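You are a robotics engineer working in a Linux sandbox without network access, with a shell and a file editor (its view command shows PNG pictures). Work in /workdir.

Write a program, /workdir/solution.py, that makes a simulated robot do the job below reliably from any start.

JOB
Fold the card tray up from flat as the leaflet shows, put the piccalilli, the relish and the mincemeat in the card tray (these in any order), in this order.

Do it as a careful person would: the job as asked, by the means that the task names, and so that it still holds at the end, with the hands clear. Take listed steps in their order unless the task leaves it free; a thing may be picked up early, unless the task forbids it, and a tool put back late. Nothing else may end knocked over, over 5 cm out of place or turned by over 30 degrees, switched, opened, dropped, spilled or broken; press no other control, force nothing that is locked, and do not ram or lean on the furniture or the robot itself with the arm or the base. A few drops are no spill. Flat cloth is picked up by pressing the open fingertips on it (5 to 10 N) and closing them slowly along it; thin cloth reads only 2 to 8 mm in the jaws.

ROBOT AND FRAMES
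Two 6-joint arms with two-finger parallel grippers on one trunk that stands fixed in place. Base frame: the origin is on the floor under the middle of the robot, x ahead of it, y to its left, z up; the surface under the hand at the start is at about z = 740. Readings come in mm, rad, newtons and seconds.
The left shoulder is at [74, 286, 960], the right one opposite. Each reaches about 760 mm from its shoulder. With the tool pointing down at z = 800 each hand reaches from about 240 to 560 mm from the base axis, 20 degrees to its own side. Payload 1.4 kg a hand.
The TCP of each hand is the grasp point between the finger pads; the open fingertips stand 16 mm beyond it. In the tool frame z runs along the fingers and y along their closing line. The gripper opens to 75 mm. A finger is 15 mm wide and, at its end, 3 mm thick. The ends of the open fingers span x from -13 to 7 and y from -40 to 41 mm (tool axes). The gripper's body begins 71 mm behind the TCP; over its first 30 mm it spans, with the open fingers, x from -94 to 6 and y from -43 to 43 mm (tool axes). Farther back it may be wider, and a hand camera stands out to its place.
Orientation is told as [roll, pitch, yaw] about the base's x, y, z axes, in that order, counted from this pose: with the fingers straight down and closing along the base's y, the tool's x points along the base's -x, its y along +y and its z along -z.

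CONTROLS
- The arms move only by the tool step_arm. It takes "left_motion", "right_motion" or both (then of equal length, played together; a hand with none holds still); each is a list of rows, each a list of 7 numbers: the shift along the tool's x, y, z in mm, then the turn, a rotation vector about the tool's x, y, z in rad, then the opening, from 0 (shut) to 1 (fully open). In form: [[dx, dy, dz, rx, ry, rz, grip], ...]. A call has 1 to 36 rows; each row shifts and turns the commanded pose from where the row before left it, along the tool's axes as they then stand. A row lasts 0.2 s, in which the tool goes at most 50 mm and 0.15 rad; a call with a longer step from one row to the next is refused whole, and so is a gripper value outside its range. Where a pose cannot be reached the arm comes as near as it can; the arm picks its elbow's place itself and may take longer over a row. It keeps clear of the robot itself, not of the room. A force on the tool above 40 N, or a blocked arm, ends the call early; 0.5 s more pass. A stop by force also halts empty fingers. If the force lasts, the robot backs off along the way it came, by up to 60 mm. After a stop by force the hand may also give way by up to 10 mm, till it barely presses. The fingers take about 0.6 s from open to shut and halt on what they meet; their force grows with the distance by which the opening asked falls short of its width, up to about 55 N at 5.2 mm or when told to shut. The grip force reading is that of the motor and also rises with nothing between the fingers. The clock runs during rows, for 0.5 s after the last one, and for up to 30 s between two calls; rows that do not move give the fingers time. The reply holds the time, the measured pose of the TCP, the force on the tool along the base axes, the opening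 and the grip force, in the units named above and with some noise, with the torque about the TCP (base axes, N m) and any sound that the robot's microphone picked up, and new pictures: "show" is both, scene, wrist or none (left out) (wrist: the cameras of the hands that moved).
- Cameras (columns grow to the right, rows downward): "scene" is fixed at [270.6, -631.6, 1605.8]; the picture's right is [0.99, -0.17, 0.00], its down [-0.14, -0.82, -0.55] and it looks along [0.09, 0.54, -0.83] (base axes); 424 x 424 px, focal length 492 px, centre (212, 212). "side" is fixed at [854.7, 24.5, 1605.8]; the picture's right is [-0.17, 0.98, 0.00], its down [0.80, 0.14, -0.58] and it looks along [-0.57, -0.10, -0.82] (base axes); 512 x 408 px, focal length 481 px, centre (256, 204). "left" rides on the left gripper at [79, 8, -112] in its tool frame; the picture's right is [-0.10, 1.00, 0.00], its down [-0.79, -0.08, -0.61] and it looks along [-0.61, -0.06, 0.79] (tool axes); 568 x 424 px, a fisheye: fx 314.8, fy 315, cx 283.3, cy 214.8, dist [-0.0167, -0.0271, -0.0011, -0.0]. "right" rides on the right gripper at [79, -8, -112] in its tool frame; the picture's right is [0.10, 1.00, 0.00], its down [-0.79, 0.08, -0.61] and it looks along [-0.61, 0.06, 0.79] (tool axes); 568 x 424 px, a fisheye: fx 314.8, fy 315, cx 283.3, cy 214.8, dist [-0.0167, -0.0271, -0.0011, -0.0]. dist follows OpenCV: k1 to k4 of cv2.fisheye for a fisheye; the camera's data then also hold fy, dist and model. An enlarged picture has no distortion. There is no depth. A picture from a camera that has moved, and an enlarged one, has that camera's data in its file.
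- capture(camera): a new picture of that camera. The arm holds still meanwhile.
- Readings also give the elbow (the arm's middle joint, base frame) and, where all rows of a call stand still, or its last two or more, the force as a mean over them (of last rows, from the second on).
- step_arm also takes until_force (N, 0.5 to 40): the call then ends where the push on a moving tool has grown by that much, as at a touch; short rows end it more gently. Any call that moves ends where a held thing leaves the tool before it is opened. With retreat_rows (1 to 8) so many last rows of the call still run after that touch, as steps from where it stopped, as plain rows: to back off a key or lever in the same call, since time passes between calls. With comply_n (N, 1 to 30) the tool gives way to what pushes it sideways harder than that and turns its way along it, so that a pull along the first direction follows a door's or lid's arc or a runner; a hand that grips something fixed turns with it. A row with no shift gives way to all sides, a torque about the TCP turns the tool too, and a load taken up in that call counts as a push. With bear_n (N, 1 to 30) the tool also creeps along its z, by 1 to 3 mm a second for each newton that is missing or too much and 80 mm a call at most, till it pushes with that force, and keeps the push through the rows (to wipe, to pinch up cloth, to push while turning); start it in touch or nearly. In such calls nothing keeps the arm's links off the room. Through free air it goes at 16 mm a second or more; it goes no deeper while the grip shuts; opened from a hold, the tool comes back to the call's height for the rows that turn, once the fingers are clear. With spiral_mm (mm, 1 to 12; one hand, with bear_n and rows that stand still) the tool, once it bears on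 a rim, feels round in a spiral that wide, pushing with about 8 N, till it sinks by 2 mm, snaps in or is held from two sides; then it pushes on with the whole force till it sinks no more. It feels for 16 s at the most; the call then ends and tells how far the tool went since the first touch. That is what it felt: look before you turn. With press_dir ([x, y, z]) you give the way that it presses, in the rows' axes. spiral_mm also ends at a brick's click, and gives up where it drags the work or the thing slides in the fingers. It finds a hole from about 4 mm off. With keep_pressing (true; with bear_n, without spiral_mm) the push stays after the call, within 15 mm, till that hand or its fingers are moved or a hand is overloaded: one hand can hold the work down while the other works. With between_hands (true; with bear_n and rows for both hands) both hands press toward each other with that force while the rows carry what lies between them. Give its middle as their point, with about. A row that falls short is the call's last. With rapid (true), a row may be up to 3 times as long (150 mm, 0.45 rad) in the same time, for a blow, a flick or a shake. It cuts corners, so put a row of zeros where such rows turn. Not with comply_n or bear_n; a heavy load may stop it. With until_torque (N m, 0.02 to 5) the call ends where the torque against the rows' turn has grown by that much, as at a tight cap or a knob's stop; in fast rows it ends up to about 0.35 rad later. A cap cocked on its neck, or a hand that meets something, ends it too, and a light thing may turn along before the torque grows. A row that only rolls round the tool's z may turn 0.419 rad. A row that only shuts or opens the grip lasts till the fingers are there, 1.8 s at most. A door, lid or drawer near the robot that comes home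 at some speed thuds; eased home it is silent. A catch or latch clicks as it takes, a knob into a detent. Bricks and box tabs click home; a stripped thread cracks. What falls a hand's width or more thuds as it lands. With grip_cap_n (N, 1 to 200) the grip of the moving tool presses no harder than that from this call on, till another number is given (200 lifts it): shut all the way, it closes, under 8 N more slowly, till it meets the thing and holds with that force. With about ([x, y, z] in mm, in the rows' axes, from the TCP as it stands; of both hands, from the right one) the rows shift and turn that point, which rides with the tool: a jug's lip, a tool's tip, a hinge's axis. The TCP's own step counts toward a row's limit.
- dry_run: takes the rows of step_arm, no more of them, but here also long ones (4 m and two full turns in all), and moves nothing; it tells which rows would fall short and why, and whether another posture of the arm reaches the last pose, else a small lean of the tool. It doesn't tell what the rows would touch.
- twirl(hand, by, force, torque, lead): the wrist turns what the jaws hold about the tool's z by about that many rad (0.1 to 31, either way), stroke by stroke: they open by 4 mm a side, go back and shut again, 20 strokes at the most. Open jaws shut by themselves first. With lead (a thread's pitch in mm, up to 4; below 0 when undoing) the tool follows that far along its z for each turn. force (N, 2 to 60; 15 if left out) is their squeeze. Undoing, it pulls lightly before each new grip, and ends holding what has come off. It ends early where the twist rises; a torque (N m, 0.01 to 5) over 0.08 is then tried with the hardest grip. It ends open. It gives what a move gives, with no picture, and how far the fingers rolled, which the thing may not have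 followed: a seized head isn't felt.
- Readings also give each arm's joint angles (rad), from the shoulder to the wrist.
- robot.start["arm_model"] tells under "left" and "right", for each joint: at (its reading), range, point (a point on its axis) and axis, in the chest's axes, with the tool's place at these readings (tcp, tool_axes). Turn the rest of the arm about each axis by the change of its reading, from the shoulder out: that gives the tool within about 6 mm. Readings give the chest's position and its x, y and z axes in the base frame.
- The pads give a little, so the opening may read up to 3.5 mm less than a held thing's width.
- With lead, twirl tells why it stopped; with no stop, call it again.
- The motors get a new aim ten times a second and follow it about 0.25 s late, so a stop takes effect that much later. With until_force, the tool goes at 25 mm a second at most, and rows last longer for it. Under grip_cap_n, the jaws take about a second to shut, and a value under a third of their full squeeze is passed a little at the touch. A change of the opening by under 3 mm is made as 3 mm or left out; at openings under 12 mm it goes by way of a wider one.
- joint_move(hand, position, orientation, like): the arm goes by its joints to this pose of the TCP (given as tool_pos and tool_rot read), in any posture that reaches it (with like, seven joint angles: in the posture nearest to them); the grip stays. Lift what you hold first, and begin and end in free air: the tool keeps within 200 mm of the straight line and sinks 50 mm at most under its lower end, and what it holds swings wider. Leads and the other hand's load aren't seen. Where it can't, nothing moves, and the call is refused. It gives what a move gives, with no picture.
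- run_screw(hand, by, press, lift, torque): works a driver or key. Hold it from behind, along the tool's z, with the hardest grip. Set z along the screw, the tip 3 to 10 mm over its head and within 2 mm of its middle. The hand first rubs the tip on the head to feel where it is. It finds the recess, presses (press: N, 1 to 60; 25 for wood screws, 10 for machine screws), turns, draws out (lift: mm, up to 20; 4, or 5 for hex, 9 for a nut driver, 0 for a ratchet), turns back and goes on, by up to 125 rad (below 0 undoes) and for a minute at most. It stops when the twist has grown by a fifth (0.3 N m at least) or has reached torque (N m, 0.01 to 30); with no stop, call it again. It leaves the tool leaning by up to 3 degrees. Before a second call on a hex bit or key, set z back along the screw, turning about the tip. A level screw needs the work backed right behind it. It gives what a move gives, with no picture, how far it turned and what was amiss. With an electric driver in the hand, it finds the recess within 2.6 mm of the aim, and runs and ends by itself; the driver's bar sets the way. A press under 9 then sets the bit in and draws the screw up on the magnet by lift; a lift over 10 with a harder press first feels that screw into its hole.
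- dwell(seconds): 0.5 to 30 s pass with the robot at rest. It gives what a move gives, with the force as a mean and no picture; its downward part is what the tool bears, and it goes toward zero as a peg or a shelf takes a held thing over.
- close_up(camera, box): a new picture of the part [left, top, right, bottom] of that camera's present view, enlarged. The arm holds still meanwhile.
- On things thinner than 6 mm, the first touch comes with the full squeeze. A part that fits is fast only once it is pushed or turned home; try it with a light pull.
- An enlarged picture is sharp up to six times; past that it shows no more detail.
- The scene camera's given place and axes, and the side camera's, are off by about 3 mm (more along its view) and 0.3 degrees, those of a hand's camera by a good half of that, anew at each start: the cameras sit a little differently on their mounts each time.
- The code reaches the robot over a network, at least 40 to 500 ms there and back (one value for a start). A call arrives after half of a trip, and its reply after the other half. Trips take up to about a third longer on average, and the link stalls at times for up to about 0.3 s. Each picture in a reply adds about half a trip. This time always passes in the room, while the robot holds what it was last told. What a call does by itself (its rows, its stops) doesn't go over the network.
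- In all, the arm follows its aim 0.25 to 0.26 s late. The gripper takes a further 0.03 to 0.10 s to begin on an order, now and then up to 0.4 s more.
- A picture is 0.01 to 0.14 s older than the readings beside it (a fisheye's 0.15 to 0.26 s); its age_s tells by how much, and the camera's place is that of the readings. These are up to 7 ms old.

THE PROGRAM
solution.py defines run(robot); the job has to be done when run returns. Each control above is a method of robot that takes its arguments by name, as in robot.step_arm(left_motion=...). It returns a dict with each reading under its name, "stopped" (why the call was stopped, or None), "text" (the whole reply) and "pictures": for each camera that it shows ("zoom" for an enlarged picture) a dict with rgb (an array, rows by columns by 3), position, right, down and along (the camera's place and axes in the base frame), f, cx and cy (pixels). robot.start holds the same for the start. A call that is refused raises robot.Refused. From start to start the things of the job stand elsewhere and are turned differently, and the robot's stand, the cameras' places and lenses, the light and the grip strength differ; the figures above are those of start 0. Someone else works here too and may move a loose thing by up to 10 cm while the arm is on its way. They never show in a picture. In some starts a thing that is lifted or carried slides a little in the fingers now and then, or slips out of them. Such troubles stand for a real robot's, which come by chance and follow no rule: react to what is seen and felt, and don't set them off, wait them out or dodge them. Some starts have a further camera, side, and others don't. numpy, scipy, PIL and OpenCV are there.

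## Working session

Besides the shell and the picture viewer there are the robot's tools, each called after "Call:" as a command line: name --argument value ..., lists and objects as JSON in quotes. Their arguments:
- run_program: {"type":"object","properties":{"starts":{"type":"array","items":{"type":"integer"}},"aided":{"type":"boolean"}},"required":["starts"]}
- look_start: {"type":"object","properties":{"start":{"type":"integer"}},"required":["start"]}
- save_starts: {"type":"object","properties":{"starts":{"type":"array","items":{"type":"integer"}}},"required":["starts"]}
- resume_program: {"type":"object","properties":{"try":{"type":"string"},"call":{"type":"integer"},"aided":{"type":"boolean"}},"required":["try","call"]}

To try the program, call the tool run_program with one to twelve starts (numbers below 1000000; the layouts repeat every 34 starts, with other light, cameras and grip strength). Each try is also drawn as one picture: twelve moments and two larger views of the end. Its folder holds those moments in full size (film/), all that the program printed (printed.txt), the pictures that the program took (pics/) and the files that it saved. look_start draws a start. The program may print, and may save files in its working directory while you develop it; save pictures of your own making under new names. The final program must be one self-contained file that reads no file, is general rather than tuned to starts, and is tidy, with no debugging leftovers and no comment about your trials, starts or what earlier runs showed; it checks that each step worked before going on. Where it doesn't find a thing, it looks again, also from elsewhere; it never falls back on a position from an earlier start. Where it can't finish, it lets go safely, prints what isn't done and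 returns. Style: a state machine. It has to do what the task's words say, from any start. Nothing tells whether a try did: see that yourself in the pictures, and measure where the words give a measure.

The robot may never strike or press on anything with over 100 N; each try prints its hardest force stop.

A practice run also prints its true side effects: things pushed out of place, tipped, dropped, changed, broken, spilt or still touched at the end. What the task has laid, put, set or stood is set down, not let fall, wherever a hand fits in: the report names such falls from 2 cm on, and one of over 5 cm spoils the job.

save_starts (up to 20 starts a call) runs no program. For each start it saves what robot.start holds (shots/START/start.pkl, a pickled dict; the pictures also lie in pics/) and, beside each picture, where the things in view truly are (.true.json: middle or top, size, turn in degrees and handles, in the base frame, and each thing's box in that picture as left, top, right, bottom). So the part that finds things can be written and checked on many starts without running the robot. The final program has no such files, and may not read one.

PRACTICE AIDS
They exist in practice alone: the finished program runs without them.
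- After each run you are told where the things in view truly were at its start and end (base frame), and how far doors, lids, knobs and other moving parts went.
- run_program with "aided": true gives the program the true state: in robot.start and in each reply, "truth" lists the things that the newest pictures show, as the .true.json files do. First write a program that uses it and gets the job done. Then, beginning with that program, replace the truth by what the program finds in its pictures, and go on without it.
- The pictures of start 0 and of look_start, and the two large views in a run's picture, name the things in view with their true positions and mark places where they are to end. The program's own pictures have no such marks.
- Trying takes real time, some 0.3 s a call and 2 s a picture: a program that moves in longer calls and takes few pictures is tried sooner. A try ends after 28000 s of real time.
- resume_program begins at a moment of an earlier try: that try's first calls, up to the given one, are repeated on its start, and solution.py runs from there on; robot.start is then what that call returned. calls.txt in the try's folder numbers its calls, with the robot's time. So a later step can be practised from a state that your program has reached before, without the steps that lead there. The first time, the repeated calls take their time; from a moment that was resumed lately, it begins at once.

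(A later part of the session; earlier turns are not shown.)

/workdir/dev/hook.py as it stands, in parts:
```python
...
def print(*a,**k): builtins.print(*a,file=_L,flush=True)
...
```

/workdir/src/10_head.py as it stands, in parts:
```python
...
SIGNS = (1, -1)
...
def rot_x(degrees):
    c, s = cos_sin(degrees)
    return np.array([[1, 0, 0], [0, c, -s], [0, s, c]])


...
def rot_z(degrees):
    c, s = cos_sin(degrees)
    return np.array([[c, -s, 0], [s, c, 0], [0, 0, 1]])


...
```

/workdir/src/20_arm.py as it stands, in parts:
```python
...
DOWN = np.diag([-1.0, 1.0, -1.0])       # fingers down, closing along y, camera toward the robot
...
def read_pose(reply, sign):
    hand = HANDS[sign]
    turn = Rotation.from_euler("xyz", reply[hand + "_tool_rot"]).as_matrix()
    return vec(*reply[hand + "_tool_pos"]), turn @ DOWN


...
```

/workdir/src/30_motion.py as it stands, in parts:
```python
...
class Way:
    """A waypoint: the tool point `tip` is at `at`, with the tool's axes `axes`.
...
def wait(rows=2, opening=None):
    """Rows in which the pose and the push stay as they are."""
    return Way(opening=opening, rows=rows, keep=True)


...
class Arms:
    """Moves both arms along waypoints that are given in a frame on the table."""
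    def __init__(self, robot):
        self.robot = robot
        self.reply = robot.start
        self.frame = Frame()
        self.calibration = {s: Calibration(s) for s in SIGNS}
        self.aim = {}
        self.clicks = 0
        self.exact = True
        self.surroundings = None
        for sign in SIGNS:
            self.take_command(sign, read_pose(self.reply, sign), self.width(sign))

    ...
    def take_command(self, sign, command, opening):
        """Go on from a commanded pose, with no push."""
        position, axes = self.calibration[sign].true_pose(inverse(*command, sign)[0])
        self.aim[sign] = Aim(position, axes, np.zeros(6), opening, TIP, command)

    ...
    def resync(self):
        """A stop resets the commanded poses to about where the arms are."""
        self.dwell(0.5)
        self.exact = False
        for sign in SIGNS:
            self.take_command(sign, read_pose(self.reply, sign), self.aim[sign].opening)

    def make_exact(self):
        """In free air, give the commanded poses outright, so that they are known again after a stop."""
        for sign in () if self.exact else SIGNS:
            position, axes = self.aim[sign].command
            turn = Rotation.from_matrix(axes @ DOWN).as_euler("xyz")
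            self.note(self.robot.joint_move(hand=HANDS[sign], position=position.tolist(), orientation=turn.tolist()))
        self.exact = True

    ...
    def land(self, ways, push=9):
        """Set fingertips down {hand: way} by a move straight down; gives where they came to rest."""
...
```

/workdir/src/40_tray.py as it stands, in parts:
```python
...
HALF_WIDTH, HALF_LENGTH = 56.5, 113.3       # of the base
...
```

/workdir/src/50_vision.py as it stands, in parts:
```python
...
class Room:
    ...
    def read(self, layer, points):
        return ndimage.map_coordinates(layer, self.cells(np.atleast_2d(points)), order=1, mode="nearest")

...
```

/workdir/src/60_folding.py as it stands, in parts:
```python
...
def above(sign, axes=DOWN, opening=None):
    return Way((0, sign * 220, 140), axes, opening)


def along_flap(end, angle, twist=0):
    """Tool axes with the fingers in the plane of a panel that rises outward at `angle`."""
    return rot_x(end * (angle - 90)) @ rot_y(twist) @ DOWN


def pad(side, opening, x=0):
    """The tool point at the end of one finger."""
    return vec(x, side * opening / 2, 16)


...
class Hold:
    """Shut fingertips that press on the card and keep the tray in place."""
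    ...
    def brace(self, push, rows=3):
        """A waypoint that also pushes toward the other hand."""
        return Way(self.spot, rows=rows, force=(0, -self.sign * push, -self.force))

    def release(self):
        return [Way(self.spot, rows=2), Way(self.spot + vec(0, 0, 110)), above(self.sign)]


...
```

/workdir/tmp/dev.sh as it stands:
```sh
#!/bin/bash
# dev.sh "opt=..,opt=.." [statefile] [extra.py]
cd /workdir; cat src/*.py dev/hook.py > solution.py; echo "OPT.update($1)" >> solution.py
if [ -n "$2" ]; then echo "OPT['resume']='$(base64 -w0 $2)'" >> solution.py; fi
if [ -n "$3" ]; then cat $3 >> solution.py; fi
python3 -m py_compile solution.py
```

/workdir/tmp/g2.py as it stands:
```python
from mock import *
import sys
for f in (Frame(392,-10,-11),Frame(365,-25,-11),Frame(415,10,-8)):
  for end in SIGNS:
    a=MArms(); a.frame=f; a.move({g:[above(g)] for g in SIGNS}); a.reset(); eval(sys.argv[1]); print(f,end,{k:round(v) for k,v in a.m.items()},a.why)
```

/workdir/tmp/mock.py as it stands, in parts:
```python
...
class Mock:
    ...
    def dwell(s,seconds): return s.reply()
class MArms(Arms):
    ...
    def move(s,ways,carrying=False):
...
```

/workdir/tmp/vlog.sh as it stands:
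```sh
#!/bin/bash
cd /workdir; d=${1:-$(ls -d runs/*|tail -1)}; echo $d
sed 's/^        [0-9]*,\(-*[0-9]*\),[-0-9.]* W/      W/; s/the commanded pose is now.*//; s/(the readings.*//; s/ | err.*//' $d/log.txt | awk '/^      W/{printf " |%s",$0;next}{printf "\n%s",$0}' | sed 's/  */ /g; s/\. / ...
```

Call:
resume_program --try "076_start2" --call 273 --aided true

```text
start 2: the program ran to its end; ended at 1085 s after 202 calls; force stops 0; side effects: none; picture: runs/082_start2/film.png
truly, at the start (base frame, mm): card tray middle [433.0, -54.0, 741.0], turned 94.0 degrees; piccalilli middle [446.0, 307.0, 775.0], turned -116.0 degrees; card tray inside top [429.0, -54.0, 743.0], turned 94.0 degrees; relish middle [494.0, -391.0, 775.0], turned -99.0 degrees; mincemeat middle [315.0, -364.0, 775.0], turned -59.0 degrees; card tray right back ear middle [345.0, 75.0, 741.0], turned to -0.0 degrees (shut 90.0, open 0.0); card tray back wall middle [353.0, -60.0, 741.0], turned to -0.0 degrees (shut 90.0, open 0.0); card tray right outer wall middle [424.0, 83.0, 741.0], turned to 0.0 degrees (shut 90.0, open 0.0); card tray right wall top middle [422.0, 110.0, 741.0], turned to -0.0 degrees (shut 90.0, open 0.0); card tray right inner wall middle [420.0, 137.0, 741.0], turned to -0.0 degrees (shut 90.0, open 0.0); card tray left back ear middle [363.0, -194.0, 741.0], turned to 0.0 degrees (shut 90.0, open 0.0); card tray left inner wall middle [446.0, -245.0, 741.0], turned to -0.0 degrees (shut 90.0, open 0.0); card tray right front ear middle [503.0, 85.0, 741.0], turned to 0.0 degrees (shut 90.0, open 0.0); card tray left wall top middle [445.0, -219.0, 741.0], turned to -0.0 degrees (shut 90.0, open 0.0); card tray left outer wall middle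 [443.0, -191.0, 741.0], turned to 0.0 degrees (shut 90.0, open 0.0); card tray front wall middle [514.0, -49.0, 741.0], turned to -0.0 degrees (shut 90.0, open 0.0)
truly, at the end (base frame, mm): card tray middle [393.0, -11.0, 741.0], turned 80.0 degrees; piccalilli middle [465.0, 381.0, 775.0], turned -147.0 degrees; card tray inside top [389.0, -10.0, 743.0], turned 80.0 degrees; relish middle [525.0, -393.0, 775.0], turned -69.0 degrees; mincemeat middle [318.0, -421.0, 775.0], turned -60.0 degrees; card tray right wall top middle [419.0, 129.0, 783.0], turned to 34.1 degrees (shut 90.0, open 0.0); card tray right inner wall middle [415.0, 108.0, 795.0], turned to 72.0 degrees (shut 90.0, open 0.0); card tray left inner wall middle [360.0, -190.0, 761.0], turned to 52.5 degrees (shut 90.0, open 0.0); card tray right outer wall middle [416.0, 115.0, 761.0], turned to 52.3 degrees (shut 90.0, open 0.0); card tray left wall top middle [363.0, -173.0, 742.0], turned to 0.3 degrees (shut 90.0, open 0.0); card tray right front ear middle [448.0, 93.0, 767.0], turned to 83.2 degrees (shut 90.0, open 0.0); card tray right back ear middle [379.0, 103.0, 766.0], turned to 89.7 degrees (shut 90.0, open 0.0); card tray left front ear middle [407.0, -127.0, 767.0], turned to 85.8 degrees (shut 90.0, open 0.0); card tray left back ear middle [339.0, -114.0, 766.0], turned to 88.8 degrees (shut 90.0, open 0.0); card tray left outer wall middle [368.0, -146.0, 742.0], turned to 0.6 degrees (shut 90.0, open 0.0); card tray front wall middle [452.0, -22.0, 765.0], turned to 82.1 degrees (shut 90.0, open 0.0)
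truly, parts that move: card tray right back ear turns from 90 (shut) to 0 (open) degrees: -0 at the start, -0 to 91.4 on the way, 89.7 at the end; card tray back wall turns from 90 (shut) to 0 (open) degrees: -0 at the start, -0 to 85.5 on the way, 85.2 at the end; card tray right outer wall turns from 90 (shut) to 0 (open) degrees: 0 at the start, 0 to 90.6 on the way, 52.3 at the end; card tray right wall top turns from 90 (shut) to 0 (open) degrees: -0 at the start, -0 to 60.5 on the way, 34.1 at the end; card tray right inner wall turns from 90 (shut) to 0 (open) degrees: -0 at the start, -0 to 125.9 on the way, 72 at the end; card tray left back ear turns from 90 (shut) to 0 (open) degrees: 0 at the start, 0 to 88.9 on the way, 88.8 at the end; card tray left inner wall turns from 90 (shut) to 0 (open) degrees: -0 at the start, -0 to 52.5 on the way, 52.5 at the end; card tray right front ear turns from 90 (shut) to 0 (open) degrees: 0 at the start, 0 to 90.5 on the way, 83.2 at the end
```

```bash
cd /workdir && tmp/vlog.sh "" 150 | sed 's/ E [0-9 ]* L/ L/' | grep -v '^ #[0-9]* |' | tail -78
```

```text
runs/082_start2

@274 t719 lift_end 1
 true 388,-15,-10.0 W 82 85 L 39 2 53 R 0 0 52
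@288 roll_end 1
 #289 l [ -2.6 223.1 141.9] e[-2.6 3.1 1.9] F[ 3 0 1] w46.0 g0 | W 82 85 L 39 2 53 R 0 0 52
 #297 l [ -4.8 114.8 37.8] e[-4.8 -2.2 1.8] F[ 4 -3 -4] w31.0 g1 | W 82 85 L 91 11 112 R 0 0 52
 #299 l [ -4.2 114.8 24.1] e[-4.2 -2.2 2.1] F[ 4 -2 -7] w12.8 g5 | W 83 85 L 90 46 124 R 0 0 52
 #301 step_arm stopped in row 5 (left hand): the held thing left the tool; 
 #302 l [ 1.4 110.2 34.5] e[ 0.6 0.1 -0.1] F[-1 0 1] w11.5 g8 | W 83 85 L 90 41 126 R 0 0 52
 #304 l [ -2.7 110.2 34.5] e[-2.7 -2.1 1.5] F[ 5 -2 -1] w10.5 g18 | W 83 85 L 90 45 126 R 0 0 52
 #306 l [ 3.4 109.1 33.4] e[ 3.4 -3.2 4.4] F[ -2 0 -11] w9.8 g8 | W 83 86 L 90 52 123 R 0 0 52
 #308 l [ -0.7 110.3 26.3] e[-0.7 -2 1.3] F[ 2 -1 -10] w9.5 g7 | W 83 86 L 90 56 121 R 0 0 52
 #310 step_arm stopped in row 1 (left hand): the held thing left the tool; 
 #312 l [ -0.6 112.4 25.7] e[-0.6 0.1 5.7] F[ 2 -4 -25] w8.0 g53 | W 83 86 L 91 58 121 R 0 0 52
 #314 l [ -0.1 111.8 24.5] e[-0.1 -0.5 9.5] F[ -1 -3 -31] w8.0 g53 | W 83 86 L 90 58 121 R 0 0 52
 #316 l [ 4.6 217.9 136.9] e[ 4.6 -2.1 -3.1] F[-5 0 1] w30.0 g0 | W 83 85 L 52 32 72 R 1 0 52
 true 390,-13,-10.0 W 83 85 L 52 32 72 R 1 0 52
@327 roll_end 1
 #328 l [ -0.8 220.2 139.3] e[-0.8 0.2 -0.7] F[-1 0 0] w47.2 g0 | W 83 85 L 52 32 72 R 1 0 52
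 #336 l [ -0.8 114.1 35.9] e[-0.8 -2.9 -0.1] F[ 1 -3 -3] w30.0 g1 | W 83 85 L 90 39 90 R 1 0 52
 #338 l [ -2.9 114.4 20.2] e[-2.9 -2.6 -1.8] F[ 3 -1 -3] w11.5 g4 | W 82 85 L 90 52 122 R 1 0 52
 #340 l [ 1.1 109.1 30.8] e[ 1.1 -3.2 -5.2] F[-1 1 6] w11.0 g3 | W 82 85 L 90 51 121 R 1 0 52
 #342 l [ 2.5 108.9 31.4] e[ 2.5 -3.4 -1.6] F[-2 0 -1] w10.2 g6 | W 82 85 L 90 52 122 R 1 0 52
 #344 l [ 3.8 108.7 29 ] e[ 3.8 -3.6 0 ] F[-4 0 -7] w9.5 g7 | W 82 85 L 91 56 123 R 1 0 52
 #346 step_arm stopped in row 1 (left hand): the held thing left the tool; 
 #348 l [ 0.9 110.7 28.9] e[ 0.9 -1.6 3.9] F[ 1 -1 -17] w8.0 g53 | W 82 85 L 91 58 122 R 1 0 52
 #350 l [ -0.5 111.1 27.6] e[-0.5 -1.2 7.6] F[ 0 -2 -26] w8.0 g53 | W 83 85 L 91 58 121 R 1 0 52
 #352 l [ -0.4 110.9 26.2] e[-0.4 -1.4 11.2] F[ -1 -1 -30] w8.0 g53 | W 83 85 L 91 58 121 R 1 0 52
 #354 l [ 0 218.7 136.6] e[ 0 -1.3 -3.4] F[-1 0 2] w30.2 g0 | W 82 85 L 52 33 72 R 1 0 52
 true 391,-13,-10.0 W 82 85 L 52 33 72 R 1 0 52
@365 roll_end 1
 #366 l [ 3.4 220.4 139.3] e[ 3.4 0.4 -0.7] F[-5 0 -0] w47.0 g0 | W 82 85 L 52 33 72 R 1 0 52
 #374 l [ -1.3 112.7 35.8] e[-1.3 -4.3 -0.2] F[ 1 -3 -2] w29.2 g1 | W 82 85 L 90 39 92 R 1 0 52
 #376 l [ 2.4 111.5 19.4] e[ 2.4 -5.5 -2.6] F[-3 0 -3] w10.8 g4 | W 82 85 L 90 54 121 R 1 0 52
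 #378 l [ 1.5 108.6 30.1] e[ 1.5 -3.7 -5.9] F[-1 0 6] w10.5 g4 | W 82 85 L 90 53 121 R 1 0 52
 #380 l [ 6.3 105.6 32.1] e[ 6.3 -6.7 -0.9] F[-6 3 0] w10.0 g8 | W 82 85 L 90 53 122 R 1 0 52
 #382 l [ 1.6 107.8 30.5] e[ 1.6 -4.5 1.5] F[0 1 -7] w9.5 g6 | W 82 85 L 90 55 121 R 1 0 52
 #384 l [ -2.6 109.1 23.8] e[-2.6 -3.2 -1.2] F[ 4 -1 -8] w9.5 g6 | W 82 85 L 90 58 120 R 1 0 52
 #386 l [ 0.1 109.5 16.2] e[ 0.1 -2.8 -3.8] F[ 1 0 -9] w9.5 g5 | W 82 85 L 90 59 120 R 1 0 52
 #388 l [ -1.9 109.7 10.1] e[-1.9 -2.6 -4.9] F[ 2 0 -7] w9.2 g5 | W 82 85 L 90 60 119 R 1 0 52
 #390 l [ 3.7 219.2 137.9] e[ 3.7 -0.8 -2.1] F[-5 1 1] w29.8 g0 | W 82 85 L 52 34 72 R 1 0 52
 true 391,-13,-11.0 W 82 85 L 52 34 72 R 1 0 52
@399 roll_end 1
 #400 l [ 0.5 220.6 140.2] e[0.5 0.6 0.2] F[0 -1 -1] w46.0 g0 | W 82 85 L 52 34 72 R 1 0 52
 #408 l [ -4.7 113.8 36.3] e[-4.7 -3.2 0.3] F[ 5 -4 -2] w29.8 g1 | W 82 85 L 90 40 89 R 1 0 52
 #410 l [ -0.1 112.7 17.6] e[-0.1 -4.3 -4.4] F[0 0 -1] w12.5 g1 | W 82 85 L 90 53 120 R 1 0 52
 #412 l [ 4.6 107.3 31.9] e[ 4.6 -5 -4.1] F[-5 3 5] w10.2 g6 | W 82 85 L 90 52 122 R 1 0 52
 #414 step_arm stopped in row 5 (left hand): the held thing left the tool; 
 #415 l [ -0.3 108.8 32.1] e[-0.3 0.1 0 ] F[ 0 0 0] w9.5 g6 | W 82 85 L 90 55 121 R 1 0 52
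 #417 l [ -1.4 109.2 31 ] e[-1.4 -3.1 2 ] F[ 2 -1 -8] w9.5 g5 | W 82 85 L 90 57 120 R 1 0 52
 #419 l [ -1.9 109.5 23.8] e[-1.9 -2.8 -1.2] F[ 3 0 -7] w9.2 g4 | W 82 85 L 90 59 120 R 1 0 52
 #421 l [ -3 110.6 15.9] e[-3 -1.7 -4.1] F[ 3 -1 -7] w9.2 g4 | W 82 85 L 90 60 119 R 1 0 52
 #423 l [ -0.5 110.2 10.7] e[-0.5 -2.1 -4.3] F[ 0 0 -6] w9.2 g3 | W 82 85 L 90 60 119 R 1 0 52
 #425 l [ -1.2 220.3 137.5] e[-1.2 0.3 -2.5] F[ 2 0 3] w30.2 g0 | W 82 85 L 52 34 72 R 1 0 52
 true 392,-11,-10.0 W 82 85 L 52 34 72 R 1 0 52
@436 roll_end 1
 #437 l [ -1.3 219.9 139.8] e[-1.3 -0.1 -0.2] F[1 0 0] w46.0 g0 | W 82 85 L 52 34 72 R 1 0 52
 #445 l [ -4.3 114 36 ] e[-4.3 -3 0 ] F[ 5 -3 -3] w30.0 g1 | W 82 85 L 90 41 89 R 1 0 52
 #447 l [ 3.1 112.2 18.1] e[ 3.1 -4.8 -3.9] F[-4 1 -1] w11.2 g2 | W 82 85 L 90 55 120 R 1 0 52
 #449 l [ 0.5 108.8 32.3] e[ 0.5 -3.5 -3.7] F[-1 0 5] w11.2 g2 | W 82 85 L 90 51 120 R 1 0 52
 #451 l [ -3.7 110.2 32.7] e[-3.7 -2.1 -0.3] F[ 5 -2 -0] w10.0 g6 | W 82 85 L 90 53 122 R 1 0 52
 #453 l [ -2.1 109.9 30 ] e[-2.1 -2.4 1 ] F[ 3 -1 -6] w9.8 g4 | W 82 85 L 90 56 121 R 1 0 52
 #455 l [ -0.7 109.7 23 ] e[-0.7 -2.6 -2 ] F[ 1 0 -7] w9.5 g4 | W 82 85 L 90 58 120 R 1 0 52
 #457 l [ -0.9 110 14 ] e[-0.9 -2.3 -6 ] F[ 1 0 -6] w9.5 g4 | W 82 85 L 90 59 120 R 1 0 52
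 #459 step_arm stopped in row 1 (left hand): the held thing left the tool; 
 #461 l [ -0.3 110.7 13.7] e[-0.3 -1.6 -1.3] F[ 1 -1 -14] w8.2 g53 | W 82 85 L 90 60 120 R 1 0 52
 #463 l [ -1.7 219.8 137.5] e[-1.7 -0.2 -2.5] F[2 1 2] w30.5 g0 | W 82 85 L 52 34 72 R 1 0 52
 true 393,-11,-10.0 W 82 85 L 52 34 72 R 1 0 52
@474 finish
Not done: the tray is not folded and locked
end #475 t1085 clicks 0
```

```bash
cd /workdir && cat > dev/x3.py <<'E'
HY,HL=-60,15
def roll_end(arms, end):
    x=-20
    def backing(y, z, lean, opening, inward=0, down=0):
        return Way((x, end*y, z), along_flap(end, 90 - lean), opening, 3, pad(end, opening), (0,-end*inward, -down))
    def hooking(yaw, rise, opening=66, z=23, down=0, rows=3, push=5):
        axes = rot_z(-end*yaw) @ along_flap(end, 90+rise)
        lever = axes @ (pad(end, opening, 1) - pad(-end, opening, 7))
        return Way((x, end*105.4, z), axes, opening, rows, pad(-end, opening, 7), (0, end*push, -down), tuple(np.cross(lever, (0,0,-down))))
    wall = HALF_LENGTH + 3.7
    arms.move({end: [above(end, DOWN, 47)]})
    hold = Hold(arms, -end, (-10, end * HY), rot_x(HL * end) @ DOWN, 17)
    arms.move({end: [backing(215, 95, 45, 47), backing(215, 34, 45, 47), backing(175, 34, 45, 47, 2),
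                     backing(142, 34, 45, 47, 3), backing(124, 34, 42, 47, 3, 1), backing(wall, 35, 35, 44, 2.5, 2),
                     wait(1), backing(wall, 36, 18, 38, 2.5, 3), backing(wall, 36, 0, 31, 2.5, 3), wait(1)],
               -end: [wait(12), hold.brace(2, 6)]})
    arms.move({end: [way for z, opening in ((30, 25), (25, 20), (22, 15), (22, 12))
                     for way in (backing(wall, z, 0, opening, 2, 6), wait(1))]})
    arms.move({end: [hooking(0,0,12),wait(1)],-end:[hold.brace(-4)]})
    for w in (hooking(0,2,40,rows=4),hooking(40,5,rows=6),hooking(58,33,rows=6),hooking(82,33,rows=5),hooking(82,25,z=21),hooking(82,25,z=21,down=10),hooking(82,25,z=21,down=16),hooking(82,25,z=21,down=22)):
        arms.move({end:[w,wait(2)]})
    arms.move({end:[hooking(82,25,push=0),Way((x,end*95,30),tip=pad(-end,66,7)),Way((x,end*95,110),tip=pad(-end,66,7))],-end:[hold.brace(0)]})
    arms.move({end:[above(end)],-end: hold.release()})
E
cd tmp; for hy in "-45,20" "-60,15" "-70,12"; do echo "HY,HL=$hy" > /tmp/o.py; X="/workdir/dev/x3.py /tmp/o.py" python3 g2.py "roll_end(a,end)"; done
```

```text
Frame(x=392, y=-10, yaw=-11) 1 {'L': 68, 'R': 99, 'plat': 90, 'gap': 23} {'L': 'J4'}
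Frame(x=392, y=-10, yaw=-11) -1 {'L': 68, 'R': 99, 'plat': 66, 'gap': 20} {'L': 'J4'}
Frame(x=365, y=-25, yaw=-11) 1 {'L': 79, 'R': 99, 'plat': 64, 'gap': 22} {'L': 'J4'}
Frame(x=365, y=-25, yaw=-11) -1 {'L': 79, 'R': 99, 'plat': 42, 'gap': 20} {'L': 'J4'}
Frame(x=415, y=10, yaw=-8) 1 {'L': 64, 'R': 91, 'plat': 99, 'gap': 23} {'L': 'J4', 'R': 'J4'}
Frame(x=415, y=10, yaw=-8) -1 {'L': 64, 'R': 91, 'plat': 99, 'gap': 21} {'L': 'J4', 'R': 'J4'}
Frame(x=392, y=-10, yaw=-11) 1 {'L': 68, 'R': 99, 'plat': 92, 'gap': 25} {'L': 'J4'}
Frame(x=392, y=-10, yaw=-11) -1 {'L': 68, 'R': 99, 'plat': 66, 'gap': 20} {'L': 'J4'}
Frame(x=365, y=-25, yaw=-11) 1 {'L': 79, 'R': 99, 'plat': 66, 'gap': 24} {'L': 'J4'}
Frame(x=365, y=-25, yaw=-11) -1 {'L': 79, 'R': 99, 'plat': 42, 'gap': 20} {'L': 'J4'}
Frame(x=415, y=10, yaw=-8) 1 {'L': 64, 'R': 91, 'plat': 99, 'gap': 25} {'L': 'J4', 'R': 'J4'}
Frame(x=415, y=10, yaw=-8) -1 {'L': 64, 'R': 91, 'plat': 99, 'gap': 21} {'L': 'J4', 'R': 'J4'}
Frame(x=392, y=-10, yaw=-11) 1 {'L': 68, 'R': 99, 'plat': 94, 'gap': 27} {'L': 'J4'}
Frame(x=392, y=-10, yaw=-11) -1 {'L': 68, 'R': 99, 'plat': 66, 'gap': 21} {'L': 'J4'}
Frame(x=365, y=-25, yaw=-11) 1 {'L': 79, 'R': 99, 'plat': 67, 'gap': 26} {'L': 'J4'}
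Frame(x=365, y=-25, yaw=-11) -1 {'L': 79, 'R': 99, 'plat': 42, 'gap': 21} {'L': 'J4'}
Frame(x=415, y=10, yaw=-8) 1 {'L': 64, 'R': 91, 'plat': 99, 'gap': 27} {'L': 'J4', 'R': 'J4'}
Frame(x=415, y=10, yaw=-8) -1 {'L': 64, 'R': 91, 'plat': 99, 'gap': 22} {'L': 'J4', 'R': 'J4'}
```

```bash
cd /workdir && sed -i 's/hooking(40,5,rows=6),hooking(58,33,rows=6),hooking(82,33,rows=5)/hooking(40,5,rows=6),hooking(55,17),hooking(65,28),hooking(72,33),hooking(82,33)/; s/rot_x(HL \* end) @ DOWN/rot_x(HL * end) @ rot_y(TW) @ DOWN/; s/^HY,HL=.*/HY,HL,TW=-55,18,0/' dev/x3.py; cd tmp; for hy in "-45,20,0" "-55,18,0" "-55,18,10" "-55,18,-10"; do echo "HY,HL,TW=$hy" > /tmp/o.py; X="/workdir/dev/x3.py /tmp/o.py" python3 g2.py "roll_end(a,end)" | head -2; done; cd ..;  tmp/dev.sh "verbose=('roll_end','press_end'),no_recover=True,first=('lift_end',1),once=('roll_end',),stop=('lift_end',-1)" runs/076_start2/state273.pkl dev/x3.py
```

```text
Frame(x=392, y=-10, yaw=-11) 1 {'L': 68, 'R': 99, 'plat': 90, 'gap': 23} {'L': 'J4'}
Frame(x=392, y=-10, yaw=-11) -1 {'L': 68, 'R': 99, 'plat': 66, 'gap': 20} {'L': 'J4'}
Frame(x=392, y=-10, yaw=-11) 1 {'L': 68, 'R': 99, 'plat': 91, 'gap': 27} {'L': 'J4'}
Frame(x=392, y=-10, yaw=-11) -1 {'L': 68, 'R': 99, 'plat': 66, 'gap': 24} {'L': 'J4'}
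Frame(x=392, y=-10, yaw=-11) 1 {'L': 68, 'R': 99, 'plat': 99, 'gap': 34} {'L': 'J4'}
Frame(x=392, y=-10, yaw=-11) -1 {'L': 55, 'R': 99, 'plat': 66, 'gap': 41} {'L': 'J4'}
Frame(x=392, y=-10, yaw=-11) 1 {'L': 68, 'R': 99, 'plat': 59, 'gap': 29} {'L': 'J4'}
Frame(x=392, y=-10, yaw=-11) -1 {'L': 68, 'R': 99, 'plat': 66, 'gap': 17} {'L': 'J4'}
```

Call:
resume_program --try "076_start2" --call 273 --aided true

```text
start 2: the program ran to its end; ended at 979 s after 146 calls; force stops 0; side effects: none; picture: runs/083_start2/film.png
truly, at the start (base frame, mm): card tray middle [433.0, -54.0, 741.0], turned 94.0 degrees; piccalilli middle [446.0, 307.0, 775.0], turned -116.0 degrees; card tray inside top [429.0, -54.0, 743.0], turned 94.0 degrees; relish middle [494.0, -391.0, 775.0], turned -99.0 degrees; mincemeat middle [315.0, -364.0, 775.0], turned -59.0 degrees; card tray right back ear middle [345.0, 75.0, 741.0], turned to -0.0 degrees (shut 90.0, open 0.0); card tray back wall middle [353.0, -60.0, 741.0], turned to -0.0 degrees (shut 90.0, open 0.0); card tray right outer wall middle [424.0, 83.0, 741.0], turned to 0.0 degrees (shut 90.0, open 0.0); card tray right wall top middle [422.0, 110.0, 741.0], turned to -0.0 degrees (shut 90.0, open 0.0); card tray right inner wall middle [420.0, 137.0, 741.0], turned to -0.0 degrees (shut 90.0, open 0.0); card tray left back ear middle [363.0, -194.0, 741.0], turned to 0.0 degrees (shut 90.0, open 0.0); card tray left inner wall middle [446.0, -245.0, 741.0], turned to -0.0 degrees (shut 90.0, open 0.0); card tray right front ear middle [503.0, 85.0, 741.0], turned to 0.0 degrees (shut 90.0, open 0.0); card tray left wall top middle [445.0, -219.0, 741.0], turned to -0.0 degrees (shut 90.0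, open 0.0); card tray left outer wall middle [443.0, -191.0, 741.0], turned to 0.0 degrees (shut 90.0, open 0.0); card tray front wall middle [514.0, -49.0, 741.0], turned to -0.0 degrees (shut 90.0, open 0.0)
truly, at the end (base frame, mm): card tray middle [389.0, -13.0, 741.0], turned 79.0 degrees; piccalilli middle [465.0, 381.0, 775.0], turned -147.0 degrees; card tray inside top [385.0, -12.0, 743.0], turned 79.0 degrees; relish middle [525.0, -393.0, 775.0], turned -69.0 degrees; mincemeat middle [318.0, -421.0, 775.0], turned -60.0 degrees; card tray left inner wall middle [356.0, -192.0, 760.0], turned to 52.5 degrees (shut 90.0, open 0.0); card tray right wall top middle [409.0, 96.0, 789.0], turned to 92.6 degrees (shut 90.0, open 0.0); card tray left wall top middle [359.0, -175.0, 742.0], turned to 0.3 degrees (shut 90.0, open 0.0); card tray right outer wall middle [410.0, 99.0, 766.0], turned to 89.4 degrees (shut 90.0, open 0.0); card tray left front ear middle [401.0, -128.0, 765.0], turned to 85.9 degrees (shut 90.0, open 0.0); card tray left back ear middle [336.0, -115.0, 765.0], turned to 88.9 degrees (shut 90.0, open 0.0); card tray right front ear middle [441.0, 90.0, 765.0], turned to 89.5 degrees (shut 90.0, open 0.0); card tray right inner wall middle [409.0, 92.0, 766.0], turned to 86.5 degrees (shut 90.0, open 0.0); card tray left outer wall middle [364.0, -148.0, 742.0], turned to 0.1 degrees (shut 90.0, open 0.0); card tray right back ear middle [377.0, 102.0, 765.0], turned to 89.5 degrees (shut 90.0, open 0.0); card tray front wall middle [445.0, -23.0, 766.0], turned to 87.9 degrees (shut 90.0, open 0.0)
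truly, parts that move: card tray right back ear turns from 90 (shut) to 0 (open) degrees: -0 at the start, -0 to 91.5 on the way, 89.5 at the end; card tray back wall turns from 90 (shut) to 0 (open) degrees: -0 at the start, -0 to 87.9 on the way, 87.9 at the end; card tray right outer wall turns from 90 (shut) to 0 (open) degrees: 0 at the start, 0 to 90.6 on the way, 89.4 at the end; card tray right wall top turns from 90 (shut) to 0 (open) degrees: -0 at the start, -0 to 94.2 on the way, 92.6 at the end; card tray right inner wall turns from 90 (shut) to 0 (open) degrees: -0 at the start, -0 to 132.9 on the way, 86.5 at the end; card tray left back ear turns from 90 (shut) to 0 (open) degrees: 0 at the start, 0 to 88.9 on the way, 88.9 at the end; card tray left inner wall turns from 90 (shut) to 0 (open) degrees: -0 at the start, -0 to 52.5 on the way, 52.5 at the end; card tray right front ear turns from 90 (shut) to 0 (open) degrees: 0 at the start, 0 to 90.7 on the way, 89.5 at the end
```

```bash
cd /workdir && tmp/vlog.sh "" 150 | sed 's/ E \([0-9]* [0-9]*\) [0-9 ]* L/ E \1 L/; s/ R [0-9 ]*$//' | grep -v '^ #[0-9]* |' | tail -40
```

```text
 true 389,-14,-11.0 W 88 88 E 90 90 L 89 85 94
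@338 press_end 1
 #339 l [ -4.2 109.2 52.2] e[-4.2 0.2 4.2] F[ 5 -1 -4] w0.0 g41 | W 88 88 E 90 90 L 89 85 94
 #341 l [ 3.3 107.5 52.2] e[ 3.3 -1.5 1.2] F[ -4 1 -12] w0.0 g41 | W 88 88 E 90 90 L 89 85 94
 #343 l [ -1.7 108.4 52.1] e[-1.7 -0.6 1.1] F[ 2 0 -19] w0.0 g41 | W 88 88 E 90 90 L 90 87 94
 #345 l [ -0.8 108.4 50 ] e[-0.8 -0.6 -1 ] F[ -1 1 -24] w0.0 g41 | W 88 88 E 90 90 L 90 94 86
 #347 l [ -0.4 219.3 139.2] e[-0.4 -0.7 -0.8] F[1 0 2] w0.0 g41 | W 88 88 E 90 90 L 89 93 86
 true 389,-14,-11.0 W 88 88 E 90 90 L 89 93 86
@354 press_end 1
 #355 l [ -0.5 108.4 51.5] e[-0.5 -0.6 3.5] F[ 0 0 -3] w0.0 g37 | W 88 88 E 90 90 L 89 93 86
 #357 l [ 2.3 107.7 51.4] e[ 2.3 -1.3 0.4] F[ -3 1 -10] w0.0 g38 | W 88 88 E 90 90 L 89 93 86
 #359 l [ -1.6 109.7 51.2] e[-1.6 0.7 0.2] F[ 2 -1 -18] w0.0 g37 | W 88 88 E 90 90 L 89 93 86
 #361 l [ -2.7 109.5 51.1] e[-2.7 0.5 0.1] F[ 3 0 -26] w0.0 g38 | W 88 88 E 90 90 L 90 94 86
 #363 l [ 3.5 220.1 139.2] e[ 3.5 0.1 -0.8] F[-5 0 1] w0.0 g38 | W 88 88 E 90 90 L 89 93 86
 true 389,-14,-11.0 W 88 88 E 90 90 L 89 93 86
@370 press_end 1
 #371 l [ -0.2 108.8 51.6] e[-0.2 -0.2 3.6] F[-1 0 -5] w0.0 g40 | W 88 88 E 90 90 L 89 93 86
 #373 l [ 2.6 107.9 51.6] e[ 2.6 -1.1 0.6] F[ -4 1 -10] w0.0 g40 | W 88 88 E 90 90 L 89 93 86
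 #375 l [ 0.5 108.7 51.5] e[ 0.5 -0.3 0.5] F[ -1 1 -17] w0.0 g41 | W 88 88 E 90 90 L 89 93 86
 #377 l [ -1.6 109.8 51.4] e[-1.6 0.8 0.4] F[ 2 1 -24] w0.0 g41 | W 88 88 E 90 90 L 89 93 86
 #379 l [ 2.9 220.4 139.3] e[ 2.9 0.4 -0.7] F[-3 1 3] w0.0 g41 | W 88 88 E 90 90 L 89 93 86
 true 389,-13,-11.0 W 88 88 E 90 90 L 89 93 86
@386 press_end 1
 #387 l [ 1.5 108.6 51.8] e[ 1.5 -0.4 3.8] F[-3 0 -4] w0.0 g41 | W 88 88 E 90 90 L 89 93 86
 #389 l [ -2.5 110.4 51.4] e[-2.5 1.4 0.4] F[ 3 -1 -9] w0.0 g41 | W 88 88 E 90 90 L 89 93 86
 #391 l [ 1.4 108.9 51.6] e[ 1.4 -0.1 0.6] F[ -2 1 -19] w0.0 g40 | W 88 88 E 90 90 L 89 93 86
 #393 l [ -1.6 110.4 51 ] e[-1.6 1.4 0 ] F[ 1 0 -23] w0.0 g41 | W 88 88 E 90 90 L 89 93 86
 #395 l [ 4.7 219.6 139.7] e[ 4.7 -0.4 -0.3] F[-7 0 0] w0.0 g41 | W 88 88 E 90 90 L 89 93 86
 true 389,-13,-11.0 W 88 88 E 90 90 L 89 93 86
@402 press_end 1
 #403 l [ -1.1 110.1 51.5] e[-1.1 1.1 3.5] F[ 1 -1 -2] w0.0 g38 | W 88 88 E 90 90 L 89 93 86
 #405 l [ 2.8 108.7 51.8] e[ 2.8 -0.3 0.8] F[ -4 1 -10] w0.0 g38 | W 88 88 E 90 90 L 89 93 86
 #407 l [ 1.6 109.4 51.6] e[1.6 0.4 0.6] F[ -2 1 -18] w0.0 g38 | W 88 88 E 90 90 L 89 93 86
 #409 l [ -1.9 111 51.5] e[-1.9 2 0.5] F[ 2 -1 -25] w0.0 g38 | W 88 88 E 90 90 L 89 93 86
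 #411 l [ -1.7 220.8 141.4] e[-1.7 0.8 1.4] F[ 2 0 1] w0.0 g38 | W 88 88 E 90 90 L 89 93 86
 true 389,-13,-11.0 W 88 88 E 90 90 L 89 93 86
@418 finish
Not done: the tray is not folded and locked
end #419 t979 clicks 2
```

```bash
cd /workdir && tmp/vlog.sh "" 150 | sed 's/ E \([0-9]* [0-9]*\) [0-9 ]* L/ E \1 L/; s/ R [0-9 ]*$//' | grep -v '^ #[0-9]* |' | sed -n 5,26p; grep -n "heard" runs/083_start2/log.txt; grep "err" runs/083_start2/log.txt | cut -c1-150
```

```text
@288 roll_end 1
 #289 l [ -2.3 223.1 141.7] e[-2.3 3.1 1.7] F[2 0 1] w46.0 g0 | W 82 85 E 83 91 L 39 2 53
 #297 l [-24.8 115 37.6] e[-4.8 -2 1.6] F[ 4 -3 -5] w31.0 g1 | W 82 85 E 91 92 L 91 12 112
 #299 step_arm stopped in row 8 (left hand): the held thing left the tool; 
 #301 l [-23 113.9 23.4] e[-3 -3.1 1.4] F[ 2 -2 -9] w12.8 g7 | W 83 85 E 90 90 L 90 46 124
 #303 step_arm stopped in row 1 (left hand): the held thing left the tool; 
 #305 l [-32 106.7 23.3] e[-12 1.3 0.3] F[6 5 2] w12.5 g3 | W 83 85 E 90 90 L 91 51 124
 #307 l [-24.8 105.6 21.7] e[-4.8 0.2 -1.3] F[-2 7 3] w40.5 g3 | W 83 85 E 90 90 L 91 52 123
 #309 l [-23.1 105.5 23.2] e[-3.1 0.1 0.2] F[-4 7 -1] w66.5 g2 | W 83 85 E 90 90 L 91 55 122
 #311 l [-24 106.2 22.7] e[-4 0.8 -0.3] F[-2 7 -2] w66.2 g1 | W 83 85 E 90 90 L 91 58 121
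 #313 l [-24.2 105.3 22.3] e[-4.2 -0.1 -0.7] F[-1 8 -0] w66.2 g1 | W 83 85 E 90 90 L 91 59 120
 #315 l [-23.9 105.2 21.4] e[-3.9 -0.2 -1.6] F[-1 8 -0] w66.0 g2 | W 83 85 E 90 90 L 91 59 120
 #317 l [-24 105.1 21.5] e[-4 -0.3 -1.5] F[ 1 8 -2] w66.0 g0 | W 83 85 E 90 90 L 91 60 120
 #319 l [-21.2 107.5 26.3] e[-1.2 2.1 5.3] F[ 4 7 -11] w66.2 g2 | W 83 85 E 90 90 L 90 60 119
 #321 l [-22.3 107 24 ] e[-2.3 1.6 3 ] F[ 0 6 -19] w66.5 g2 | W 83 85 E 90 90 L 90 72 108
 #323 step_arm heard: click, click
 #323 l [-21.4 104.7 23.4] e[-1.4 -0.7 2.4] F[ -4 6 -24] w66.5 g3 | W 85 86 E 90 90 L 90 80 100
 #325 l [-21.7 103.4 20.7] e[-1.7 -2 -0.3] F[ -8 6 -26] w67.2 g6 | W 86 86 E 90 90 L 90 83 97
 #327 l [-19 96.7 107.8] e[ 1 1.7 -2.2] F[-2 0 3] w66.0 g0 | W 88 88 E 90 90 L 89 85 94
 #329 l [ -5.1 221.7 139.5] e[-5.1 1.7 -0.5] F[ 7 -1 1] w66.0 g0 | W 88 88 E 90 90 L 89 85 94
 true 389,-14,-11.0 W 88 88 E 90 90 L 89 85 94
@338 press_end 1
36:   #323 step_arm  heard: click, click
   true 388,-15,-10.0 W 82 85 E 83 91 86 89 L 39 2 53 R 0 0 52 | err [-0.6  0.5 -0.1] {10: -31, 11: 25} 0.91 tilt 0
   true 389,-14,-11.0 W 88 88 E 90 90 86 89 L 89 85 94 R 0 0 52 | err [-2.8  1.5  0.6] {10: -11, 11: 12} 0.93 tilt 0
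   true 389,-14,-11.0 W 88 88 E 90 90 86 89 L 89 93 86 R 0 0 52 | err [-2.8  2.2  0.7] {10: -7, 11: 8} 0.93 tilt 0
   true 389,-14,-11.0 W 88 88 E 90 90 86 89 L 89 93 86 R 0 0 52 | err [-3.   2.7  0.7] {10: -7, 11: 8} 0.93 tilt 0
   true 389,-13,-11.0 W 88 88 E 90 90 86 89 L 89 93 86 R 0 0 52 | err [-2.9  2.2  0.7] {10: -9, 11: 8} 0.93 tilt 0
   true 389,-13,-11.0 W 88 88 E 90 90 86 89 L 89 93 86 R 0 0 52 | err [-2.8  2.4  0.7] {11: 8} 0.93 tilt 0
   true 389,-13,-11.0 W 88 88 E 90 90 86 89 L 89 93 86 R 0 0 52 | err [-3.   2.5  0.8] {11: 8} 0.93 tilt 0
```

```bash
cd /workdir; grep -h "left the tool\|out of reach\|passed its" runs/08[0-3]*/log.txt | head -5; grep -n "left the tool" runs/083_start2/calls.txt | head -3 | cut -c1-600; grep -rh "commanded pose is now" runs/0[2-7]*/log.txt | head -3 | cut -c1-400
```

```text
   #307 step_arm stopped in row 4 (left hand): the held thing left the tool; the commanded pose is now the measured one
   #301 step_arm stopped in row 5 (left hand): the held thing left the tool; the commanded pose is now the measured one
   #310 step_arm stopped in row 1 (left hand): the held thing left the tool; the commanded pose is now the measured one
   #346 step_arm stopped in row 1 (left hand): the held thing left the tool; the commanded pose is now the measured one
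   #414 step_arm stopped in row 5 (left hand): the held thing left the tool; the commanded pose is now the measured one
crease_top: stopped in row 2 (right hand): the force on the tool passed its limit at 40 N (the readings are from after the stop); the commanded pose is now the measured one
press_wall: stopped in row 12 (right hand): the force on the tool passed its limit at 40 N (the readings are from after the stop); the commanded pose is now the measured one
   #326 step_arm stopped in row 5 (left hand): the held thing left the tool; the commanded pose is now the measured one
```

```bash
cd /workdir && cat > dev/x4.py <<'E'
SUM={s:np.zeros(3) for s in SIGNS}
def resync(self):
    P0={s:read_pose(self.reply,s)[0] for s in SIGNS}; C={s:self.aim[s].command[0] for s in SIGNS}
    self.dwell(0.5); self.exact=False
    for s in SIGNS:
        P1=read_pose(self.reply,s)[0]; SUM[s]+=P1-P0[s]; print('   stop',s,'P0-cmd',P0[s]-C[s],'P1-P0',P1-P0[s])
        self.take_command(s, read_pose(self.reply, s), self.aim[s].opening)
Arms.resync=resync
_re=roll_end
def roll_end(arms,end):
    _re(arms,end)
    def probe():
        R=[]
        for d in(1,-1):
            arms.move({s:[Way((15*d,s*220+15*d,140+15*d),DOWN),Way((0,s*220,140),DOWN,rows=3),wait(3)] for s in SIGNS}); R.append([read_pose(arms.reply,s)[0] for s in SIGNS])
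        return np.mean(R,0)
    a=probe(); arms.exact=False; arms.make_exact(); b=probe(); print('offset true-believed',a-b)
    raise SystemExit
E
cat dev/x3.py dev/x4.py > /tmp/x.py; tmp/dev.sh "no_recover=True,first=('lift_end',1)" runs/076_start2/state273.pkl /tmp/x.py
```

```text
(no output)
```

Call:
resume_program --try "076_start2" --call 273 --aided false

```text
start 2: the program ran to its end; ended at 821 s after 40 calls; force stops 0; side effects: none; picture: runs/084_start2/film.png
truly, at the start (base frame, mm): card tray middle [433.0, -54.0, 741.0], turned 94.0 degrees; piccalilli middle [446.0, 307.0, 775.0], turned -116.0 degrees; card tray inside top [429.0, -54.0, 743.0], turned 94.0 degrees; relish middle [494.0, -391.0, 775.0], turned -99.0 degrees; mincemeat middle [315.0, -364.0, 775.0], turned -59.0 degrees; card tray right back ear middle [345.0, 75.0, 741.0], turned to -0.0 degrees (shut 90.0, open 0.0); card tray back wall middle [353.0, -60.0, 741.0], turned to -0.0 degrees (shut 90.0, open 0.0); card tray right outer wall middle [424.0, 83.0, 741.0], turned to 0.0 degrees (shut 90.0, open 0.0); card tray right wall top middle [422.0, 110.0, 741.0], turned to -0.0 degrees (shut 90.0, open 0.0); card tray right inner wall middle [420.0, 137.0, 741.0], turned to -0.0 degrees (shut 90.0, open 0.0); card tray left back ear middle [363.0, -194.0, 741.0], turned to 0.0 degrees (shut 90.0, open 0.0); card tray left inner wall middle [446.0, -245.0, 741.0], turned to -0.0 degrees (shut 90.0, open 0.0); card tray right front ear middle [503.0, 85.0, 741.0], turned to 0.0 degrees (shut 90.0, open 0.0); card tray left wall top middle [445.0, -219.0, 741.0], turned to -0.0 degrees (shut 90.0, open 0.0); card tray left outer wall middle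 [443.0, -191.0, 741.0], turned to 0.0 degrees (shut 90.0, open 0.0); card tray front wall middle [514.0, -49.0, 741.0], turned to -0.0 degrees (shut 90.0, open 0.0)
truly, at the end (base frame, mm): card tray middle [391.0, -14.0, 741.0], turned 79.0 degrees; piccalilli middle [465.0, 381.0, 775.0], turned -147.0 degrees; card tray inside top [387.0, -13.0, 743.0], turned 79.0 degrees; relish middle [525.0, -393.0, 775.0], turned -69.0 degrees; mincemeat middle [318.0, -421.0, 775.0], turned -60.0 degrees; card tray left inner wall middle [355.0, -193.0, 761.0], turned to 52.5 degrees (shut 90.0, open 0.0); card tray right wall top middle [413.0, 94.0, 790.0], turned to 79.7 degrees (shut 90.0, open 0.0); card tray right outer wall middle [413.0, 97.0, 766.0], turned to 89.5 degrees (shut 90.0, open 0.0); card tray left wall top middle [358.0, -176.0, 742.0], turned to 0.4 degrees (shut 90.0, open 0.0); card tray right inner wall middle [412.0, 90.0, 767.0], turned to 99.3 degrees (shut 90.0, open 0.0); card tray right back ear middle [380.0, 100.0, 765.0], turned to 89.5 degrees (shut 90.0, open 0.0); card tray right front ear middle [445.0, 87.0, 765.0], turned to 89.5 degrees (shut 90.0, open 0.0); card tray left front ear middle [401.0, -130.0, 765.0], turned to 85.9 degrees (shut 90.0, open 0.0); card tray left back ear middle [337.0, -116.0, 765.0], turned to 88.9 degrees (shut 90.0, open 0.0); card tray left outer wall middle [364.0, -149.0, 742.0], turned to 0.1 degrees (shut 90.0, open 0.0); card tray back wall middle [334.0, -3.0, 766.0], turned to 87.6 degrees (shut 90.0, open 0.0)
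truly, parts that move: card tray right back ear turns from 90 (shut) to 0 (open) degrees: -0 at the start, -0 to 91.5 on the way, 89.5 at the end; card tray back wall turns from 90 (shut) to 0 (open) degrees: -0 at the start, -0 to 87.6 on the way, 87.6 at the end; card tray right outer wall turns from 90 (shut) to 0 (open) degrees: 0 at the start, 0 to 90.7 on the way, 89.5 at the end; card tray right wall top turns from 90 (shut) to 0 (open) degrees: -0 at the start, -0 to 80.9 on the way, 79.7 at the end; card tray right inner wall turns from 90 (shut) to 0 (open) degrees: -0 at the start, -0 to 126.1 on the way, 99.3 at the end; card tray left back ear turns from 90 (shut) to 0 (open) degrees: 0 at the start, 0 to 88.9 on the way, 88.9 at the end; card tray left inner wall turns from 90 (shut) to 0 (open) degrees: -0 at the start, -0 to 52.5 on the way, 52.5 at the end; card tray right front ear turns from 90 (shut) to 0 (open) degrees: 0 at the start, 0 to 90 on the way, 89.5 at the end
```

```bash
cd /workdir && cut -c1-200 $(ls -d runs/*|tail -1)/log.txt
```

```text
@274 t719 lift_end 1
   fit 386,-13,-9.9 W 82 85 E 78 92 87 89 L 34 46 9 R -1 2 52 0.91
@288 t0 roll_end 1
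   #304 step_arm  heard: click, click
offset true-believed [[ 0.4  4.2  1.8]
 [-0.4  1.1  2. ]]
end #313 t821 clicks 2
```

```bash
cd /workdir && sed -i 's/        self.exact = True\n        self.surroundings/XX/' src/30_motion.py && python3 - <<'E'
s=open('src/30_motion.py').read()
s=s.replace("        self.exact = True\n        self.surroundings","        self.exact = False\n        self.surroundings")
open('src/30_motion.py','w').write(s)
s=open('dev/x4.py').read()
s=s.replace("    _re(arms,end)\n","""    arms.exact=False; arms.make_exact()
    try: _re(arms,end)
    except Trouble as t: print(t)
""")
s=s.replace("    raise SystemExit","""    print('sum',SUM)
    for k in(0,1):
        for s in SIGNS: SUM[s]*=0
        try:
            sp=arms.land({s:Way((0,s*260,0),DOWN,0) for s in SIGNS})
            arms.move({1:[Way(sp[1],rows=12,force=(0,0,-50))],-1:[Way(sp[-1],rows=3,force=(0,3*k,-17))]})
        except Trouble as t: print(t)
        arms.move({s:[Way((0,s*260,100))] for s in SIGNS})
        a=probe(); arms.exact=False; arms.make_exact(); b=probe(); print('offset true-believed',a-b,SUM)
    raise SystemExit""")
open('dev/x4.py','w').write(s)
E
cat dev/x3.py dev/x4.py | sed 's/(22, 15), (22, 12))/(22, 15), (22, 12), (26,9), (20,9))/' > /tmp/x.py; tmp/dev.sh "no_recover=True,first=('lift_end',1)" runs/076_start2/state273.pkl /tmp/x.py
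```

```text
(no output)
```

Call:
resume_program --try "076_start2" --call 273 --aided false

```text
start 2: the program ran to its end; ended at 868 s after 62 calls; force stops 2, the hardest at 40 N; side effects: none; picture: runs/085_start2/film.png
truly, at the start (base frame, mm): card tray middle [433.0, -54.0, 741.0], turned 94.0 degrees; piccalilli middle [446.0, 307.0, 775.0], turned -116.0 degrees; card tray inside top [429.0, -54.0, 743.0], turned 94.0 degrees; relish middle [494.0, -391.0, 775.0], turned -99.0 degrees; mincemeat middle [315.0, -364.0, 775.0], turned -59.0 degrees; card tray right back ear middle [345.0, 75.0, 741.0], turned to -0.0 degrees (shut 90.0, open 0.0); card tray back wall middle [353.0, -60.0, 741.0], turned to -0.0 degrees (shut 90.0, open 0.0); card tray right outer wall middle [424.0, 83.0, 741.0], turned to 0.0 degrees (shut 90.0, open 0.0); card tray right wall top middle [422.0, 110.0, 741.0], turned to -0.0 degrees (shut 90.0, open 0.0); card tray right inner wall middle [420.0, 137.0, 741.0], turned to -0.0 degrees (shut 90.0, open 0.0); card tray left back ear middle [363.0, -194.0, 741.0], turned to 0.0 degrees (shut 90.0, open 0.0); card tray left inner wall middle [446.0, -245.0, 741.0], turned to -0.0 degrees (shut 90.0, open 0.0); card tray right front ear middle [503.0, 85.0, 741.0], turned to 0.0 degrees (shut 90.0, open 0.0); card tray left wall top middle [445.0, -219.0, 741.0], turned to -0.0 degrees (shut 90.0, open 0.0); card tray left outer wall middle [443.0, -191.0, 741.0], turned to 0.0 degrees (shut 90.0, open 0.0); card tray front wall middle [514.0, -49.0, 741.0], turned to -0.0 degrees (shut 90.0, open 0.0)
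truly, at the end (base frame, mm): card tray middle [390.0, -14.0, 741.0], turned 79.0 degrees; piccalilli middle [465.0, 381.0, 775.0], turned -147.0 degrees; card tray inside top [386.0, -13.0, 743.0], turned 79.0 degrees; relish middle [525.0, -393.0, 775.0], turned -69.0 degrees; mincemeat middle [318.0, -421.0, 775.0], turned -60.0 degrees; card tray left inner wall middle [355.0, -193.0, 760.0], turned to 52.5 degrees (shut 90.0, open 0.0); card tray right wall top middle [411.0, 94.0, 790.0], turned to 82.1 degrees (shut 90.0, open 0.0); card tray right outer wall middle [412.0, 97.0, 766.0], turned to 89.4 degrees (shut 90.0, open 0.0); card tray left wall top middle [358.0, -176.0, 742.0], turned to 0.4 degrees (shut 90.0, open 0.0); card tray right inner wall middle [410.0, 90.0, 767.0], turned to 97.0 degrees (shut 90.0, open 0.0); card tray right back ear middle [379.0, 100.0, 765.0], turned to 89.5 degrees (shut 90.0, open 0.0); card tray right front ear middle [443.0, 88.0, 765.0], turned to 89.5 degrees (shut 90.0, open 0.0); card tray left front ear middle [401.0, -130.0, 765.0], turned to 85.9 degrees (shut 90.0, open 0.0); card tray left back ear middle [337.0, -116.0, 765.0], turned to 88.9 degrees (shut 90.0, open 0.0); card tray left outer wall middle [364.0, -149.0, 742.0], turned to 0.1 degrees (shut 90.0, open 0.0); card tray back wall middle [334.0, -3.0, 766.0], turned to 87.7 degrees (shut 90.0, open 0.0)
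truly, parts that move: card tray right back ear turns from 90 (shut) to 0 (open) degrees: -0 at the start, -0 to 91.5 on the way, 89.5 at the end; card tray back wall turns from 90 (shut) to 0 (open) degrees: -0 at the start, -0 to 87.7 on the way, 87.7 at the end; card tray right outer wall turns from 90 (shut) to 0 (open) degrees: 0 at the start, 0 to 90.7 on the way, 89.4 at the end; card tray right wall top turns from 90 (shut) to 0 (open) degrees: -0 at the start, -0 to 82.1 on the way, 82.1 at the end; card tray right inner wall turns from 90 (shut) to 0 (open) degrees: -0 at the start, -0 to 124.1 on the way, 97 at the end; card tray left back ear turns from 90 (shut) to 0 (open) degrees: 0 at the start, 0 to 88.9 on the way, 88.9 at the end; card tray left inner wall turns from 90 (shut) to 0 (open) degrees: -0 at the start, -0 to 52.5 on the way, 52.5 at the end; card tray right front ear turns from 90 (shut) to 0 (open) degrees: 0 at the start, 0 to 90.7 on the way, 89.5 at the end
```

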